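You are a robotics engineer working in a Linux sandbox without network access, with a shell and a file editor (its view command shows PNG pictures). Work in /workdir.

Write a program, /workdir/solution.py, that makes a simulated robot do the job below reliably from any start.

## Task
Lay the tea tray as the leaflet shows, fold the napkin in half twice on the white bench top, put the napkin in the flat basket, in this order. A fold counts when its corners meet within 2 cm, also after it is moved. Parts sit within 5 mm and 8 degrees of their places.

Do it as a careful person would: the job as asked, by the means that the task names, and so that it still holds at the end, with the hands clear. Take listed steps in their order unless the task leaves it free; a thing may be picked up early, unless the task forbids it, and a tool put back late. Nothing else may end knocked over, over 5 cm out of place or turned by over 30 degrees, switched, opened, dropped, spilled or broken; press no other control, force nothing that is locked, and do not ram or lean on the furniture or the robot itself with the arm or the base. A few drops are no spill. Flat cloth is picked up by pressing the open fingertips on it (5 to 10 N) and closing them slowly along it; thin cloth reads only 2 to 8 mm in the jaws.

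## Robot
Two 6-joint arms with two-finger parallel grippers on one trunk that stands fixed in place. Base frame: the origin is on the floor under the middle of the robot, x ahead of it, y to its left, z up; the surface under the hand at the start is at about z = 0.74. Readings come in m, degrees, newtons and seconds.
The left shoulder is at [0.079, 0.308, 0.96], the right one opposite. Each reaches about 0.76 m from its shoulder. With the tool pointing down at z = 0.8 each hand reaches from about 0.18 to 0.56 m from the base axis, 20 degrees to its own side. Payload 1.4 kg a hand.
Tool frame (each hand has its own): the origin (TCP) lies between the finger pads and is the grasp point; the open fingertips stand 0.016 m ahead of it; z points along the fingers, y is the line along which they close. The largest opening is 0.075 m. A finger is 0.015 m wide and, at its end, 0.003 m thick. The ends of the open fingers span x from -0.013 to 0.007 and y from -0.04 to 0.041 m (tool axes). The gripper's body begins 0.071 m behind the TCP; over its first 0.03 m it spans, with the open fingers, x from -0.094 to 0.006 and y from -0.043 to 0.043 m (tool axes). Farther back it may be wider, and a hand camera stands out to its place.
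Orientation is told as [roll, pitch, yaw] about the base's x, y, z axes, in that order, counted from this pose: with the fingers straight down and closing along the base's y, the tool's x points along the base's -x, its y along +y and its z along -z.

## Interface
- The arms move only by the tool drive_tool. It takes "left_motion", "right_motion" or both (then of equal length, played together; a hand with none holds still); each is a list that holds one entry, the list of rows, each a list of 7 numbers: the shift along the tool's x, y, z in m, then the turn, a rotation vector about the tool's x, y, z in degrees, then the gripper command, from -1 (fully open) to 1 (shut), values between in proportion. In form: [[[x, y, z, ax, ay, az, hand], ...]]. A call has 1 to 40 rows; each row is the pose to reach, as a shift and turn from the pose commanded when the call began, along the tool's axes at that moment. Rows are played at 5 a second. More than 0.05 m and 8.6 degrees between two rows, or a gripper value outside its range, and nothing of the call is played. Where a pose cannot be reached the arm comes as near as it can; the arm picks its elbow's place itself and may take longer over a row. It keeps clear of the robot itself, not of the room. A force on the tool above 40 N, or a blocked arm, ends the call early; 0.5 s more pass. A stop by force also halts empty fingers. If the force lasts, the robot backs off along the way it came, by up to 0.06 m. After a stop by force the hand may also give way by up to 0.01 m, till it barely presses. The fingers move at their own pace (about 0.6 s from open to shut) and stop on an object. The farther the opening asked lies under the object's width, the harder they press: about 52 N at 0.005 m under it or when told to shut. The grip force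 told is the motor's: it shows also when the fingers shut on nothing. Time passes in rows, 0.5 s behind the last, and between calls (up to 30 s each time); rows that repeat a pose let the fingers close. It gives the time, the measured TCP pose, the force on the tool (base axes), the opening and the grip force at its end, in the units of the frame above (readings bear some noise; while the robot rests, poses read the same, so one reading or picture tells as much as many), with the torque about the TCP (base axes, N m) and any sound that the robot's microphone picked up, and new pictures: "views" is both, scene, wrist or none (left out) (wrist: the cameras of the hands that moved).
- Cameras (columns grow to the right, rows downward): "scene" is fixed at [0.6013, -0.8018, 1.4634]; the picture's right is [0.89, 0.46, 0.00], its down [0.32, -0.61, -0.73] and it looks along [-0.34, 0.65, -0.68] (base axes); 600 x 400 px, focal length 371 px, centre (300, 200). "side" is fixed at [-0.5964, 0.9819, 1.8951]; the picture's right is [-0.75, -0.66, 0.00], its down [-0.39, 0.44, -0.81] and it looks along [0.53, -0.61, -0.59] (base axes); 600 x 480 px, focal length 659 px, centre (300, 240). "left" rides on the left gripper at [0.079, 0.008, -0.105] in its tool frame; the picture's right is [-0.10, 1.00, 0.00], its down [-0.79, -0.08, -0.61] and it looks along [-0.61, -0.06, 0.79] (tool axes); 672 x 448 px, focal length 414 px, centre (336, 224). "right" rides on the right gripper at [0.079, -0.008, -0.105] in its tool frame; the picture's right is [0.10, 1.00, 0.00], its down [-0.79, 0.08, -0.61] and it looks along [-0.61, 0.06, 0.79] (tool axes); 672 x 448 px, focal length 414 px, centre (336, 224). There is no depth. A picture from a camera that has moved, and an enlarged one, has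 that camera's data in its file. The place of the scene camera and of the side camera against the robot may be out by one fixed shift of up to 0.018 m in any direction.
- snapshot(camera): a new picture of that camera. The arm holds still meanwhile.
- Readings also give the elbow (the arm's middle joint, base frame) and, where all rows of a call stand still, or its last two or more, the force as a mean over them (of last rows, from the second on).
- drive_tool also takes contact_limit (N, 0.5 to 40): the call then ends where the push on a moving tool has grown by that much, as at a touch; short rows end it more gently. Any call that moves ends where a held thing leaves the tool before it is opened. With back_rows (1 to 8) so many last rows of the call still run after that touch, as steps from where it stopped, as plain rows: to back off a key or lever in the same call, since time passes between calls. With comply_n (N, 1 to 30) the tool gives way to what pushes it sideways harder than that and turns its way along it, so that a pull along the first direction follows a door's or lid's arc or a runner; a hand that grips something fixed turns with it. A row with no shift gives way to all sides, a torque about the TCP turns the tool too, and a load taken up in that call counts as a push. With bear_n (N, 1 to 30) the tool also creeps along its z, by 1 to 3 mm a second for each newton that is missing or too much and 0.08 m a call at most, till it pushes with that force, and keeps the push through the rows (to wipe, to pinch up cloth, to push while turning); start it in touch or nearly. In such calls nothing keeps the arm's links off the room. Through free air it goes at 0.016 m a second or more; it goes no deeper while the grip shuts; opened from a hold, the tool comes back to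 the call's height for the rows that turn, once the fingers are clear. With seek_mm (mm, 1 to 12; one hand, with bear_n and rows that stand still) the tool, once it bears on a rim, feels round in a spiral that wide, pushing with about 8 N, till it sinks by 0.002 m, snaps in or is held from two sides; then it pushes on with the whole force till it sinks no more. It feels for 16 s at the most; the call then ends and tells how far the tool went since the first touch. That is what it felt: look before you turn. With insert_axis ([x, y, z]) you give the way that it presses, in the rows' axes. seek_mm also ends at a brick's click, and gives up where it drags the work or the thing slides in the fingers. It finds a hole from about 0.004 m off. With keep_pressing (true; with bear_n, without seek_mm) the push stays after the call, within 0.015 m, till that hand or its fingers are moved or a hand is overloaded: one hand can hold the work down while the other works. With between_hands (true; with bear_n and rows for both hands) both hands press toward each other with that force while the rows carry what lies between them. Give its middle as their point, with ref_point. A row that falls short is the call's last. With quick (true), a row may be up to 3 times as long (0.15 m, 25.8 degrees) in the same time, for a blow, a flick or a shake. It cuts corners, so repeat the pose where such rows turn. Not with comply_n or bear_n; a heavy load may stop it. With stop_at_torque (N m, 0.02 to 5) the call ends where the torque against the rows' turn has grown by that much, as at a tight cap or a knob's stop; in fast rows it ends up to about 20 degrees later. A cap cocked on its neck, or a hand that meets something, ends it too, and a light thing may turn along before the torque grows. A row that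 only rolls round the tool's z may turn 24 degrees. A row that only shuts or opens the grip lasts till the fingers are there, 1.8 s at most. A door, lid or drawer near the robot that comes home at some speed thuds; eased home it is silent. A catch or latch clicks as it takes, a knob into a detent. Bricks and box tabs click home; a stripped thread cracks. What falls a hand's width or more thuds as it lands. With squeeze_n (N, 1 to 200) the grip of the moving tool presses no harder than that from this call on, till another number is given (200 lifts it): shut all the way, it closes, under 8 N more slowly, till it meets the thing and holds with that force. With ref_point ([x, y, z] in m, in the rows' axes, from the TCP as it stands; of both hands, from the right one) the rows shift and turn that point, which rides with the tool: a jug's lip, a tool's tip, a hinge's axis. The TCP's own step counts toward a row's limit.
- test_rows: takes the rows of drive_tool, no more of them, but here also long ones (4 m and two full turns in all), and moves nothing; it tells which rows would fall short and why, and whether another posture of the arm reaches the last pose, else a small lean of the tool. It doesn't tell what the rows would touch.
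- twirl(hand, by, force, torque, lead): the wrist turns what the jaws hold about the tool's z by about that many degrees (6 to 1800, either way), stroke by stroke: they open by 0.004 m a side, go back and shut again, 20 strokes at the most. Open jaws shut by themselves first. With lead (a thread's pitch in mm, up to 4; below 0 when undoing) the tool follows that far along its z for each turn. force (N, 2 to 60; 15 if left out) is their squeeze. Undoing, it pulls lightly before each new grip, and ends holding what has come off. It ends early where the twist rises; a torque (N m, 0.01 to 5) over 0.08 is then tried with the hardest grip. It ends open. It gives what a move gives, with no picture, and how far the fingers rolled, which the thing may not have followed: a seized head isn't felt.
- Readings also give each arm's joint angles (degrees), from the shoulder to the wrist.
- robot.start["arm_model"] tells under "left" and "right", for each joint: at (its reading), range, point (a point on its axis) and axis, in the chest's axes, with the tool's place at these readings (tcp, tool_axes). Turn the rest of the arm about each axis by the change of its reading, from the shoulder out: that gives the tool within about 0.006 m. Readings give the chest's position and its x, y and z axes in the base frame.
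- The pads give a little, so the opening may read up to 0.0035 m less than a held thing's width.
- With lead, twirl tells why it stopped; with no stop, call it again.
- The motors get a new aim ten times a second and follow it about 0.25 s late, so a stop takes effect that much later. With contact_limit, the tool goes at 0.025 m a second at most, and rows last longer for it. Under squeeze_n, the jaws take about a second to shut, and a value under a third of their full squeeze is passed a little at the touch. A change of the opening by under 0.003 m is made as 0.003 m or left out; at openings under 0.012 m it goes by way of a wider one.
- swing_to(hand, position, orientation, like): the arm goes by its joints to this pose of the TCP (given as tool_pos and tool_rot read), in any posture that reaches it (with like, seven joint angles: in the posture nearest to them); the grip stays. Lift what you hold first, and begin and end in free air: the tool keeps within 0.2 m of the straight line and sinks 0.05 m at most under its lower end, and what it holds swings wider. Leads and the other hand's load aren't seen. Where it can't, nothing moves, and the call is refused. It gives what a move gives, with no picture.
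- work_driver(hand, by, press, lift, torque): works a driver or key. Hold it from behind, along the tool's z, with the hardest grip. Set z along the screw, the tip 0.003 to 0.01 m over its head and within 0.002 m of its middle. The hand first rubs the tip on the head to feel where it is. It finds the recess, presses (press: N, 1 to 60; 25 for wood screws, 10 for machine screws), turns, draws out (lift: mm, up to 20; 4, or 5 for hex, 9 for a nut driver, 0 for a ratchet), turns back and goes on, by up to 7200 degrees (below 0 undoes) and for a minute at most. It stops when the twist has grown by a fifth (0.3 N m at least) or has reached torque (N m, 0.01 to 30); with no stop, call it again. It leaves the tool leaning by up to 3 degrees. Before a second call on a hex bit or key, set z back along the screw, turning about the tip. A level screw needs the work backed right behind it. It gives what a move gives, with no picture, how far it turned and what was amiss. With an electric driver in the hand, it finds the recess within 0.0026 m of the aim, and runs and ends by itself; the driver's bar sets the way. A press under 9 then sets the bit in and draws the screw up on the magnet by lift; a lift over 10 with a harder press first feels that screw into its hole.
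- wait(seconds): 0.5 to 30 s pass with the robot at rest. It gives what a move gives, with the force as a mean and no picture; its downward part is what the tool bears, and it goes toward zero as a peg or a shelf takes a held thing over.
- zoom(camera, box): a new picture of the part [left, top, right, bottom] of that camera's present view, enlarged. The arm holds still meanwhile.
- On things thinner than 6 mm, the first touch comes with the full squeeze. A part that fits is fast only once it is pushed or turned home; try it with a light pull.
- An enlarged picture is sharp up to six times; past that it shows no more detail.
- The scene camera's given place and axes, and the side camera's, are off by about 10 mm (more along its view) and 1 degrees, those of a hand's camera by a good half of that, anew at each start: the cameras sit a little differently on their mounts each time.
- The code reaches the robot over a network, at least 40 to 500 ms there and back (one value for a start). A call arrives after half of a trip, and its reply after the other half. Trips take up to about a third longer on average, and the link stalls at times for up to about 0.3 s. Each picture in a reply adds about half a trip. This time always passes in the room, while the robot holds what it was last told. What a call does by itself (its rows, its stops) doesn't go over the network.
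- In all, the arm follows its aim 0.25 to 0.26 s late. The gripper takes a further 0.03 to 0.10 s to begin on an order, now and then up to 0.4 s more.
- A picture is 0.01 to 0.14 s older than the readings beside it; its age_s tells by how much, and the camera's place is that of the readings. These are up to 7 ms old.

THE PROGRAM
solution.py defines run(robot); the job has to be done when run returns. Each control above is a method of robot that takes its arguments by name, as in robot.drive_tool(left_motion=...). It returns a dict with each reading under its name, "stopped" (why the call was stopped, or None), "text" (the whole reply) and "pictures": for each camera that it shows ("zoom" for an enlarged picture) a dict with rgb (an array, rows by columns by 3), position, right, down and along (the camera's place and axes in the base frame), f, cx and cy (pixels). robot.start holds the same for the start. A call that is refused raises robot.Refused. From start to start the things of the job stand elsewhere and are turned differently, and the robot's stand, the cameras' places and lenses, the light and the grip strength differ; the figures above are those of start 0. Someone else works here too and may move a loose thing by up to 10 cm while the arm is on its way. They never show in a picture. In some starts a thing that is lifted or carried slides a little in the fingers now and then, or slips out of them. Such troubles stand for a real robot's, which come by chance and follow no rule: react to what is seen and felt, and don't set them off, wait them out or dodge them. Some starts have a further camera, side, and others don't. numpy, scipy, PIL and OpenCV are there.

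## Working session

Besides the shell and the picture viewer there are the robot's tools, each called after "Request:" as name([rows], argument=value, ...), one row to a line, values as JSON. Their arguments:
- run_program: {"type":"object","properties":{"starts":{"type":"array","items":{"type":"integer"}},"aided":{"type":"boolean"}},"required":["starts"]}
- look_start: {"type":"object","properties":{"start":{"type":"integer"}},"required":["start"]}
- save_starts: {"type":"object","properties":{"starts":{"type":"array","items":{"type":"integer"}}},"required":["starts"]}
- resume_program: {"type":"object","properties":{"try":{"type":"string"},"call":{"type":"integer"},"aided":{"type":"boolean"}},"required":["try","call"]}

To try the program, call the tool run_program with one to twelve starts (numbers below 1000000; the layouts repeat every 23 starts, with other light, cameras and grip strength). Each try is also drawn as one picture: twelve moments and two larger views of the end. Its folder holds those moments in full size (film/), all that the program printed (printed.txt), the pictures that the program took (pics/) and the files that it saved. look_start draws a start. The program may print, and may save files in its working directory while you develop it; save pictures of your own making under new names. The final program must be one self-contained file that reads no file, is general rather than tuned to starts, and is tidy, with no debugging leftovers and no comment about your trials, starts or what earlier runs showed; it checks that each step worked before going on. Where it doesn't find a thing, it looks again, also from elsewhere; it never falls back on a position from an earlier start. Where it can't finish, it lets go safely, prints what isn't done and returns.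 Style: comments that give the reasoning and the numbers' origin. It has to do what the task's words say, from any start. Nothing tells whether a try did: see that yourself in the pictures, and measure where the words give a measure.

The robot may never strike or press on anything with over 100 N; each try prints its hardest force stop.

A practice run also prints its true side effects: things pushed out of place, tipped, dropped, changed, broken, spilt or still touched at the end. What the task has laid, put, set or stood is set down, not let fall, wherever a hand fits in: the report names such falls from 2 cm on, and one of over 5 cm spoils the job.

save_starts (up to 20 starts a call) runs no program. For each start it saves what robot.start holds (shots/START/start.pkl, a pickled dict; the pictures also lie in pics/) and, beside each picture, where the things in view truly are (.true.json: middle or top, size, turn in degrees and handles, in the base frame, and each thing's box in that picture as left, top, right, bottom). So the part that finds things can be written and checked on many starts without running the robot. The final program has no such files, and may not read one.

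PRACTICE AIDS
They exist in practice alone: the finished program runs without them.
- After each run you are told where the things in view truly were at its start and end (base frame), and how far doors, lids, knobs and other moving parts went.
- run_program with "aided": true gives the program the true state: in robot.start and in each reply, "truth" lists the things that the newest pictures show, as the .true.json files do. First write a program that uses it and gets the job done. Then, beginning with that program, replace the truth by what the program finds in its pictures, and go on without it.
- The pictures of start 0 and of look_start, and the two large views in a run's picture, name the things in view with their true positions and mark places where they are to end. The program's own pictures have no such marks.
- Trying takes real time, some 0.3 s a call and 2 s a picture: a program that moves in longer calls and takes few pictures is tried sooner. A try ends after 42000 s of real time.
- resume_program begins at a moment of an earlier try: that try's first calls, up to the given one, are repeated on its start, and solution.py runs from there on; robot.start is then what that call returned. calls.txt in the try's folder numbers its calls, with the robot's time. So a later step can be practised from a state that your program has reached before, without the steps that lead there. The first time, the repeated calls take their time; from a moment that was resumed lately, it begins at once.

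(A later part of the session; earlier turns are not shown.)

```bash
cd /workdir; cat src/20_arm.py; cat src/50_room.py
```

```text
# ---------------------------------------------------------------- the arms

JOINTS = [0, 1, 3, 4, 5, 6]  # the third of the seven readings is not a joint
FULL_GAP = 0.075
FINGERTIP = 0.016  # ahead of the TCP
# Nominal place and rotation vector of each hand camera in its tool frame.
MOUNTS = {'left': ([0.0792, 0.0079, -0.1054], [-0.4969, -0.5473, 1.6017]),
          'right': ([0.0794, -0.0078, -0.1045], [-0.5336, -0.4839, 1.4153])}
# How far each joint trails its command when it slides (friction over stiffness).
FRICTION = rad([0.24, 0.65, 0.55, 0.42, 0.40, 0.40])
# The joints' stiffness in N m per radian, from how far the arm gives under a known push.
STIFFNESS = np.array([80.0, 80.0, 80.0, 10.0, 10.0, 10.0])
# How far each joint gives beyond its reading, per metre of lever to the hand's weight.
GIVE = np.array([0.0, 0.02, 0.0, 0.18, 0.2, 0.0])
# The elbow is straight at 14 degrees. Near that the arm can no longer correct its reach, and
# the joints' friction reads as a force large enough to stop it; so it stays well bent if it can.
LEAST_ELBOW, EASY_ELBOW = rad(22), rad(44)


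class Arm:
    """Kinematics, calibration and state of one arm.

    Joint angles are always the motors' readings. Poses are true ones: the
    wrist sits some degrees off its readings and the whole arm a few
    centimetres off its place, which `offset` and `shift` make good.
    """

    def __init__(self, start, side):
        model, chest = start['arm_model'][side], np.array(start['chest position'])
        self.side, self.sign = side, 1 if side == 'left' else -1
        self.model_at = rad(model['at'])[JOINTS]
        self.low, self.high = rad(model['range'])[JOINTS].T + rad([[2.5], [-2.5]])
        self.low[2] = LEAST_ELBOW
        self.points = np.array(model['point'])[JOINTS] + chest
        self.axes = unit(np.array(model['axis'])[JOINTS])
        self.tcp = np.array(model['tcp']) + chest
        self.tool_axes = squared_up(np.array(model['tool_axes']).T)
        self.offset, self.shift = np.zeros(6), np.zeros(3)
        self.mount, self.mount_axes = np.array(MOUNTS[side][0]), turn(MOUNTS[side][1])
        self.q = self.model_at.copy()
        self.read(start)
        self.jaws = self.gap            # the opening last asked for
        self.goal = self.q.copy()       # where the joints were last meant to go
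        self.drag = np.zeros(6)         # the command's lead over that, against friction
        self.sag = np.zeros(6)          # and against load, learnt from the readings
        self.aim = self.chain(self.q)[:2]
        self.load = self.held = None    # the part in the fingers, and its pose in the tool frame
        self.way_back = None          # the move that would return it
        self.white = np.full(3, 150, np.float32)  # the bench as this hand's camera last saw it

    def chain(self, q):
        """Tool place and axes, and each joint's point and axis, of the ideal arm."""
        axes, place = np.eye(3), np.zeros(3)
        points, directions = np.empty((6, 3)), np.empty((6, 3))
        for i in range(6):
            point = self.points[i]
            points[i], directions[i] = axes @ point + place, axes @ self.axes[i]
            step = turn(self.axes[i] * (q[i] - self.model_at[i]))
            place, axes = place + axes @ (point - step @ point), axes @ step
        return axes @ self.tcp + place, axes @ self.tool_axes, points, directions

    def unchain(self, place, axes, seed, low, high):
        """Joint angles of the ideal arm for a pose, and how far they miss it."""
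        q, miss = np.clip(seed, low, high), np.inf
        for _ in range(40):
            p, r, points, directions = self.chain(q)
            error = np.r_[place - p, 0.2 * turn_of(axes @ r.T)]
            before, miss = miss, np.linalg.norm(error)
            if miss < 3e-5 or abs(before - miss) < 2e-3 * miss:
                break
            jacobian = np.vstack([np.cross(directions, p - points).T, 0.2 * directions.T])
            step = np.linalg.solve(jacobian.T @ jacobian + 1e-5 * np.eye(6), jacobian.T @ error)
            q = np.clip(q + step * min(1.0, 0.5 / (abs(step).max() + 1e-9)), low, high)
        return q, miss

    def joints_read_at(self, place, axes):
        """Joint readings behind a pose reading, which is finer than they are."""
        return self.unchain(place, axes, self.q, self.low - 0.08, self.high + 0.08)[0]

    def read(self, reply):
        self.q = rad(reply[self.side + '_joint angles'])[JOINTS]
        axes = Rotation.from_euler('xyz', reply[self.side + '_tool_rot'], degrees=True).as_matrix()
        self.q = self.joints_read_at(np.array(reply[self.side + '_tool_pos']), axes @ FINGERS_DOWN)
        self.gap = reply[self.side + '_finger_gap']
        self.force = np.array(reply[self.side + '_force'])

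    def give(self, q):
        place, axes, points, directions = self.chain(q)
        lever = place - 0.1 * axes[:, 2] - points
        return GIVE * (directions[:, 1] * lever[:, 0] - directions[:, 0] * lever[:, 1])

    def true_chain(self, q):
        place, axes, points, _ = self.chain(q + self.offset + self.give(q + self.offset))
        return place + self.shift, axes, points + self.shift

    def pose(self, q=None):
        return self.true_chain(self.q if q is None else q)[:2]

    def bearing(self, place):
        """Compass direction and distance of a place from the shoulder's upright axis."""
        way = place - self.shift - self.points[0]
        return heading(way), np.hypot(way[0], way[1])

    def solve(self, place, axes, seed=None):
        """Joint readings that put the tool truly at this pose, or None."""
        if seed is None:
            azimuth = self.bearing(place)[0]
            twist = wrapped(heading(axes[:, 1]) - np.pi / 2 - azimuth)
            seed = np.array([-self.sign * azimuth, 0.6, 1.4, 0.9, np.pi / 2, self.sign * twist])
        q, miss = self.unchain(place - self.shift, axes, seed + self.offset,
                               self.low + self.offset, self.high + self.offset)
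        return q - self.offset - self.give(q - self.give(q)) if miss < 3e-4 else None

    def tips(self):
        place, axes = self.pose()
        return place + FINGERTIP * axes[:, 2]

    def lead_per_newton(self, q):
        """The command's lead that presses the fingertips straight down.

        A command that merely lies below the bench would also tip the hand, for the joints give unequally.
        """
        place, axes, points, directions = self.chain(q + self.offset)
        return -np.cross(directions, place + FINGERTIP * axes[:, 2] - points)[:, 2] / STIFFNESS

    def rows(self, track, gaps, pushes):
        """drive_tool rows for a track of joint angles, led ahead by friction, sag and the push."""
        place, axes = self.aim
        rows = []
        for q, gap, push in zip(track, gaps, pushes):
            self.drag = np.clip(self.drag + 6 * (q - self.goal), -FRICTION, FRICTION)
            self.goal = q
            lead = self.drag + self.sag + push * self.lead_per_newton(q)
            self.aim = self.chain(np.clip(q + lead, self.low - 0.035, self.high + 0.035))[:2]
            rows.append([*(axes.T @ (self.aim[0] - place)), *np.degrees(turn_of(axes.T @ self.aim[1])),
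                         np.clip(1 - 2 * gap / FULL_GAP, -1, 1)])
        self.jaws = gaps[-1]
        return [[[float(value) for value in row] for row in rows]]

    def learn_miss(self):
        """Lead the next command by what the last one missed; a joint that must turn back crosses its friction."""
        miss = self.goal - self.q
        back = (miss * self.drag < 0) & (abs(miss) > rad(0.12))
        self.drag[back] = 0.5 * FRICTION[back] * np.sign(miss[back])
        self.sag = np.clip(self.sag + 0.9 * miss, -rad(4), rad(4))


# ---------------------------------------------------------------- keeping clear

def finger_balls():
    """Balls (x, y, z, radius) that fill one finger, in the tool frame with y from its inner face."""
    balls = []
    for z in (0.014, 0.008, 0.001, -0.008, -0.019, -0.032, -0.047, -0.062):
        radius = np.interp(z, [-0.07, -0.051, -0.013, 0.016], [0.026, 0.021, 0.007, 0.003]) / 2
        far = np.interp(z, [-0.065, -0.033, 0.001, 0.016], [-0.09, -0.048, -0.018, -0.0054])
        count = int((0.006 - far) / max(2.5 * radius, 0.008)) + 1
        balls += [(x, radius, z, radius) for x in np.linspace(far + radius, 0.006 - radius, count)]
    return np.array(balls)


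FINGER_BALLS = finger_balls()
OPEN_FINGERS = np.vstack([(FINGER_BALLS + [0, FULL_GAP / 2, 0, 0]) * [1, side, 1, 1] for side in (1, -1)])
# The gripper's body, the wrist behind it (0.044 off the TCP) and the camera's rod, with some room to spare.
HAND_BALLS = np.array([(x, y, -0.09, 0.022) for x in (-0.076, -0.044, -0.012) for y in (-0.028, 0, 0.028)]
                      + [(-0.044, 0, z, 0.04) for z in (-0.125, -0.16, -0.2)]
                      + [(x, 0, -0.116, 0.012) for x in (0.005, 0.025, 0.045, 0.065)])
# The slab that carries the shoulders, as the robot's own reach test bounds it.
SLAB_FRONT, SLAB_TOP, SLAB_HALF = 0.15, 0.85, 0.52
# From the camera toward the middle of what the fingers leave free of its picture (tool axes).
SIGHT_LINE = np.array([-0.454, 0.0, 0.891])
RISES = (0, 0.008, 0.016, 0.028, 0.042, 0.06, 0.085, 0.12, 0.16)


def arm_balls(arm, q, gap):
    """Balls that fill the arm from its elbow on: (centres, radii), the fingers' first."""
    place, axes, joints = arm.true_chain(q)
    finger = FINGER_BALLS + [0, gap / 2, 0, 0]
    camera = np.r_[arm.mount - 0.009 * arm.mount_axes[:, 2], 0.017]
    hand = np.vstack([finger, finger * [1, -1, 1, 1], HAND_BALLS, camera])
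    motor = joints[5] + 0.065 * unit(np.cross(np.cross(axes[:, 2], joints[4] - joints[5]), axes[:, 2])) + 0.03 * -axes[:, 2]
    links = np.vstack([motor, np.linspace(joints[3], joints[2], 6), np.linspace(joints[2], joints[1], 6)[1:4]])
    return np.vstack([place + hand[:, :3] @ axes.T, links]), np.r_[hand[:, 3], np.full(len(links), 0.045)]


def rim_points(landmark, half, top):
    """Points along the top of a landmark's rectangular rim."""
    t = np.linspace(-1, 1, 60)
    square = np.vstack([np.c_[t, 0 * t + side][:, ::way] for side in (-1, 1) for way in (-1, 1)])
    return np.c_[landmark.place[:2] + square * half @ landmark.axes[:2, :2].T, np.full(len(square), top)]


class Room:
    """What is known to stand on the bench, and the ways round it."""

    def __init__(self, body):
        self.body, self.parts = body, []
        self.tray = self.basket = None
        self.leaflet = Leaflet([0.63, 0.0, BENCH], 0.0, 1.0)
        self.unknown = 0.08        # up to this height anything may stand, till the parts are found
        self.label_known = False   # whether the tin's turn has been read off an edge of its label

    def others(self, part):
        return [other for other in self.parts if other is not part]

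    def note_label(self, tin, view, others=()):
        self.label_known |= read_label(tin, view, others, guess=not self.label_known)

    def gauge(self, arm, near=(), alone=False):
        """A function that tells the least distance of the arm (posture, opening) from everything.

        The parts in `near` are being worked on and may come 8 mm closer. `alone` leaves the other arm out.
        """
        things = [part.at(part.kind.shape.skin) for part in self.parts if part not in near and part is not arm.load]
        things += [rim_points(thing, half, top) for thing, half, top
                   in ((self.tray, TRAY_HALF, TRAY_RIM), (self.basket, BASKET_HALF, BASKET_RIM)) if thing]
        trees = [(cKDTree(np.vstack(points)), allowance) for points, allowance
                 in ((things, 0.0), ([part.at(part.kind.shape.skin) for part in near], 0.008)) if points]
        other = self.body.other(arm)
        other_centres, other_radii = arm_balls(other, other.goal, other.jaws)
        fingers, ground = 2 * len(FINGER_BALLS), BENCH + self.unknown
        load = arm.load and arm.held[0] + arm.load.kind.shape.skin[::3] @ arm.held[1].T

        def clearance(q, gap):
            centres, radii = arm_balls(arm, q, gap)
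            distances = [] if alone else [(cdist(centres, other_centres) - radii[:, None] - other_radii).min() - 0.01]
            centres, radii = centres[:-3], radii[:-3]
            distances += [(centres[fingers:, 2] - radii[fingers:]).min() - ground, centres[:, 2].min() - ground + 0.012]
            if load is not None:
                place, axes = arm.pose(q)
                centres, radii = np.vstack([centres, place + load @ axes.T]), np.r_[radii, np.zeros(len(load))]
            for gaps in (from_trunk(centres), self.leaflet.distance(centres),
                         *(tree.query(centres, distance_upper_bound=0.1)[0] + more for tree, more in trees)):
                distances.append((gaps - radii).min())
            # The robot refuses to bring the camera or the open fingers near its trunk, and goes by its readings in that.
            place, axes = arm.chain(q)[:2]
            guarded = np.vstack([OPEN_FINGERS, np.r_[MOUNTS[arm.side][0], 0.006]])
            return min(*distances, (from_trunk(place + guarded[:, :3] @ axes.T) - guarded[:, 3]).min() - 0.02)
        return clearance

    def route(self, arm, goal, gap, near=()):
        """Postures from where the arm is to `goal` that keep clear, or None.

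        A part may slip from the fingers, so it stays upright and as low as it can: each 25 mm
        above its lower end counts as much as going the way once more.
        """
        clearance = self.gauge(arm, near)
        ends = [(arm.pose(q)[0], clearance(q, gap) - 0.002) for q in (arm.goal, goal)]

        def clear(q):
            # 15 mm all round, or what the two ends leave while the hand is near them.
            return q is not None and clearance(q, gap) > min(
                0.015, *(space + 0.1 * apart(arm.pose(q)[0], end) for end, space in ends))
        best, least = None, np.inf
        for bow in (0, 0.04, -0.04, 0.08, -0.08, 0.13, -0.13, 0.2, -0.2):
            stations = sweep(arm, arm.goal, goal, bow)
            places = np.array([place for place, _, _ in stations])
            steps = np.linalg.norm(np.gradient(places, axis=0), axis=1) + 1e-3
            rises, cost = [], steps.sum()
            for step, (place, axes, seed) in zip(steps, stations):
                if cost < least:
                    rises.append(next((rise for rise in RISES if clear(drawn_in(arm, place + rise * UP, axes, seed))), np.inf))
                    cost += step * rises[-1] / (0.025 if arm.load else 0.2)
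            if cost < least:
                track = over_rises(arm, stations, rises, goal)
                if track and all(map(clear, track)):
                    best, least = track, cost
        return best

    def follow(self, arm, track, step=0.04, gap=None, **options):
        """Move through postures in free air."""
        if not self.body.play({arm: paced(arm, track, step)}, None if gap is None else {arm: gap}, **options):
            self.body.renew_aim(arm)
            raise Trouble(f'the {arm.side} arm was stopped on its way')

    def go(self, arm, goal, gap=FULL_GAP, near=()):
        """Take the empty hand to a posture; False if there is no clear way."""
        track = self.route(arm, goal, max(gap, arm.jaws), near)
        if track:
            self.follow(arm, track, gap=gap)
        return bool(track)

    def park(self, arm):
        """Take the hand up and out to its own side."""
        goal = arm.solve(np.array([0.22, 0.55 * arm.sign, 1.02]), hand_axes(0.9 * arm.sign, 0.3))
        if abs(goal - arm.goal).max() > 0.2 and not self.go(arm, goal):
            raise Trouble(f'no way to take the {arm.side} arm aside')

    def peer(self, arm, spot, yaw, tilt, distance):
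        """A picture of a spot, from as near to this direction (degrees) and distance as can be, or None."""
        clearance = self.gauge(arm)
        options = product((0, 15, -15, 35, -35), (0, 8, -8, 16, 26, 36), (1, 0.88, 1.12, 0.76, 1.3))
        for swing, lean, share in sorted(options, key=lambda o: abs(o[0]) / 2 + abs(o[1]) + 60 * abs(o[2] - 1)):
            axes = hand_axes(rad(yaw + swing), rad(tilt + lean))
            goal = arm.solve(spot - axes @ (share * distance * SIGHT_LINE + arm.mount), axes)
            try:
                if goal is not None and goal[2] > EASY_ELBOW and clearance(goal, FULL_GAP) > 0.02 and self.go(arm, goal):
                    return self.body.look(arm)
            except Trouble:
                break
        return None


def from_trunk(points):
    """Distance of points from the slab and the two shoulder posts on it."""
    x, y, z = points.T
    beyond = np.maximum(np.c_[x - SLAB_FRONT, abs(y) - SLAB_HALF, z - SLAB_TOP], 0)
    return np.minimum(np.linalg.norm(beyond, axis=1), np.maximum(np.hypot(x - 0.06, abs(y) - 0.3) - 0.06, z - 1.02))


def drawn_in(arm, place, axes, seed):
    """The posture for a pose; where reach runs out, the hand draws back toward the shoulder. None if that fails."""
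    there = arm.pose(seed)
    if np.allclose(there[0], place, atol=1e-4) and np.allclose(there[1], axes, atol=1e-3):
        return seed
    back = -flat(arm.bearing(place)[0])
    postures = (arm.solve(place + by * back, axes, seed) for by in (0, 0.008, 0.02, 0.04, 0.07, 0.11))
    return next((q for q in postures if q is not None and q[2] > min(seed[2], EASY_ELBOW) - 0.03), None)


def lifted(arm, q, z):
    """Postures that raise the TCP to a height, as far as it will go."""
    (place, axes), track = arm.pose(q), [q]
    for height in np.linspace(place[2], z, int((z - place[2]) / 0.015) + 2)[1:] if z > place[2] + 0.002 else ():
        higher = drawn_in(arm, at_height(place, height), axes, track[-1])
        track += [] if higher is None else [higher]
    return track


def sweep(arm, start, end, bow):
    """Stations (place, axes, posture near it) on the joints' way, bowed aside in a half ellipse that deep."""
    p, far = arm.pose(start)[0], arm.pose(end)[0]
    aside = flat(heading(far - p) + np.pi / 2)
    count = int(max((np.linalg.norm(far - p) + 2 * abs(bow)) / 0.02, abs(end - start).max() / 0.12)) + 3
    stations = []
    for angle in np.linspace(0, np.pi, count):
        q = start + (end - start) * (angle / np.pi + (1 - np.cos(angle)) / 2) / 2
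        place, axes = arm.pose(q)
        if arm.load:
            place, axes = at_height(place, min(p[2], far[2])), turn(np.cross(axes @ arm.held[1][:, 2], UP)) @ axes
        stations.append((place + bow * np.sin(angle) * aside, axes, q))
    return stations


def over_rises(arm, stations, rises, goal):
    """A track, in steps of 0.06 rad at most, that passes each station and its neighbours that high up, or None."""
    index = np.arange(len(rises))
    heights = np.array([place[2] for place, _, _ in stations]) + rises
    heights[[0, -1]] = np.maximum(heights[[0, -1]], [arm.pose(q)[0][2] for q in (arm.goal, goal)])
    if arm.load or max(rises) > 0:
        heights = (heights - 0.025 * np.maximum(abs(index - index[:, None]) - 1, 0)).max(axis=1)
    corners = [drawn_in(arm, at_height(place, z), axes, seed) for (place, axes, seed), z in zip(stations, heights)]
    if any(q is None for q in corners):
        return None
    return filled(lifted(arm, arm.goal, heights[0]) + corners[1:-1] + lifted(arm, goal, heights[-1])[::-1], 0.06)
```

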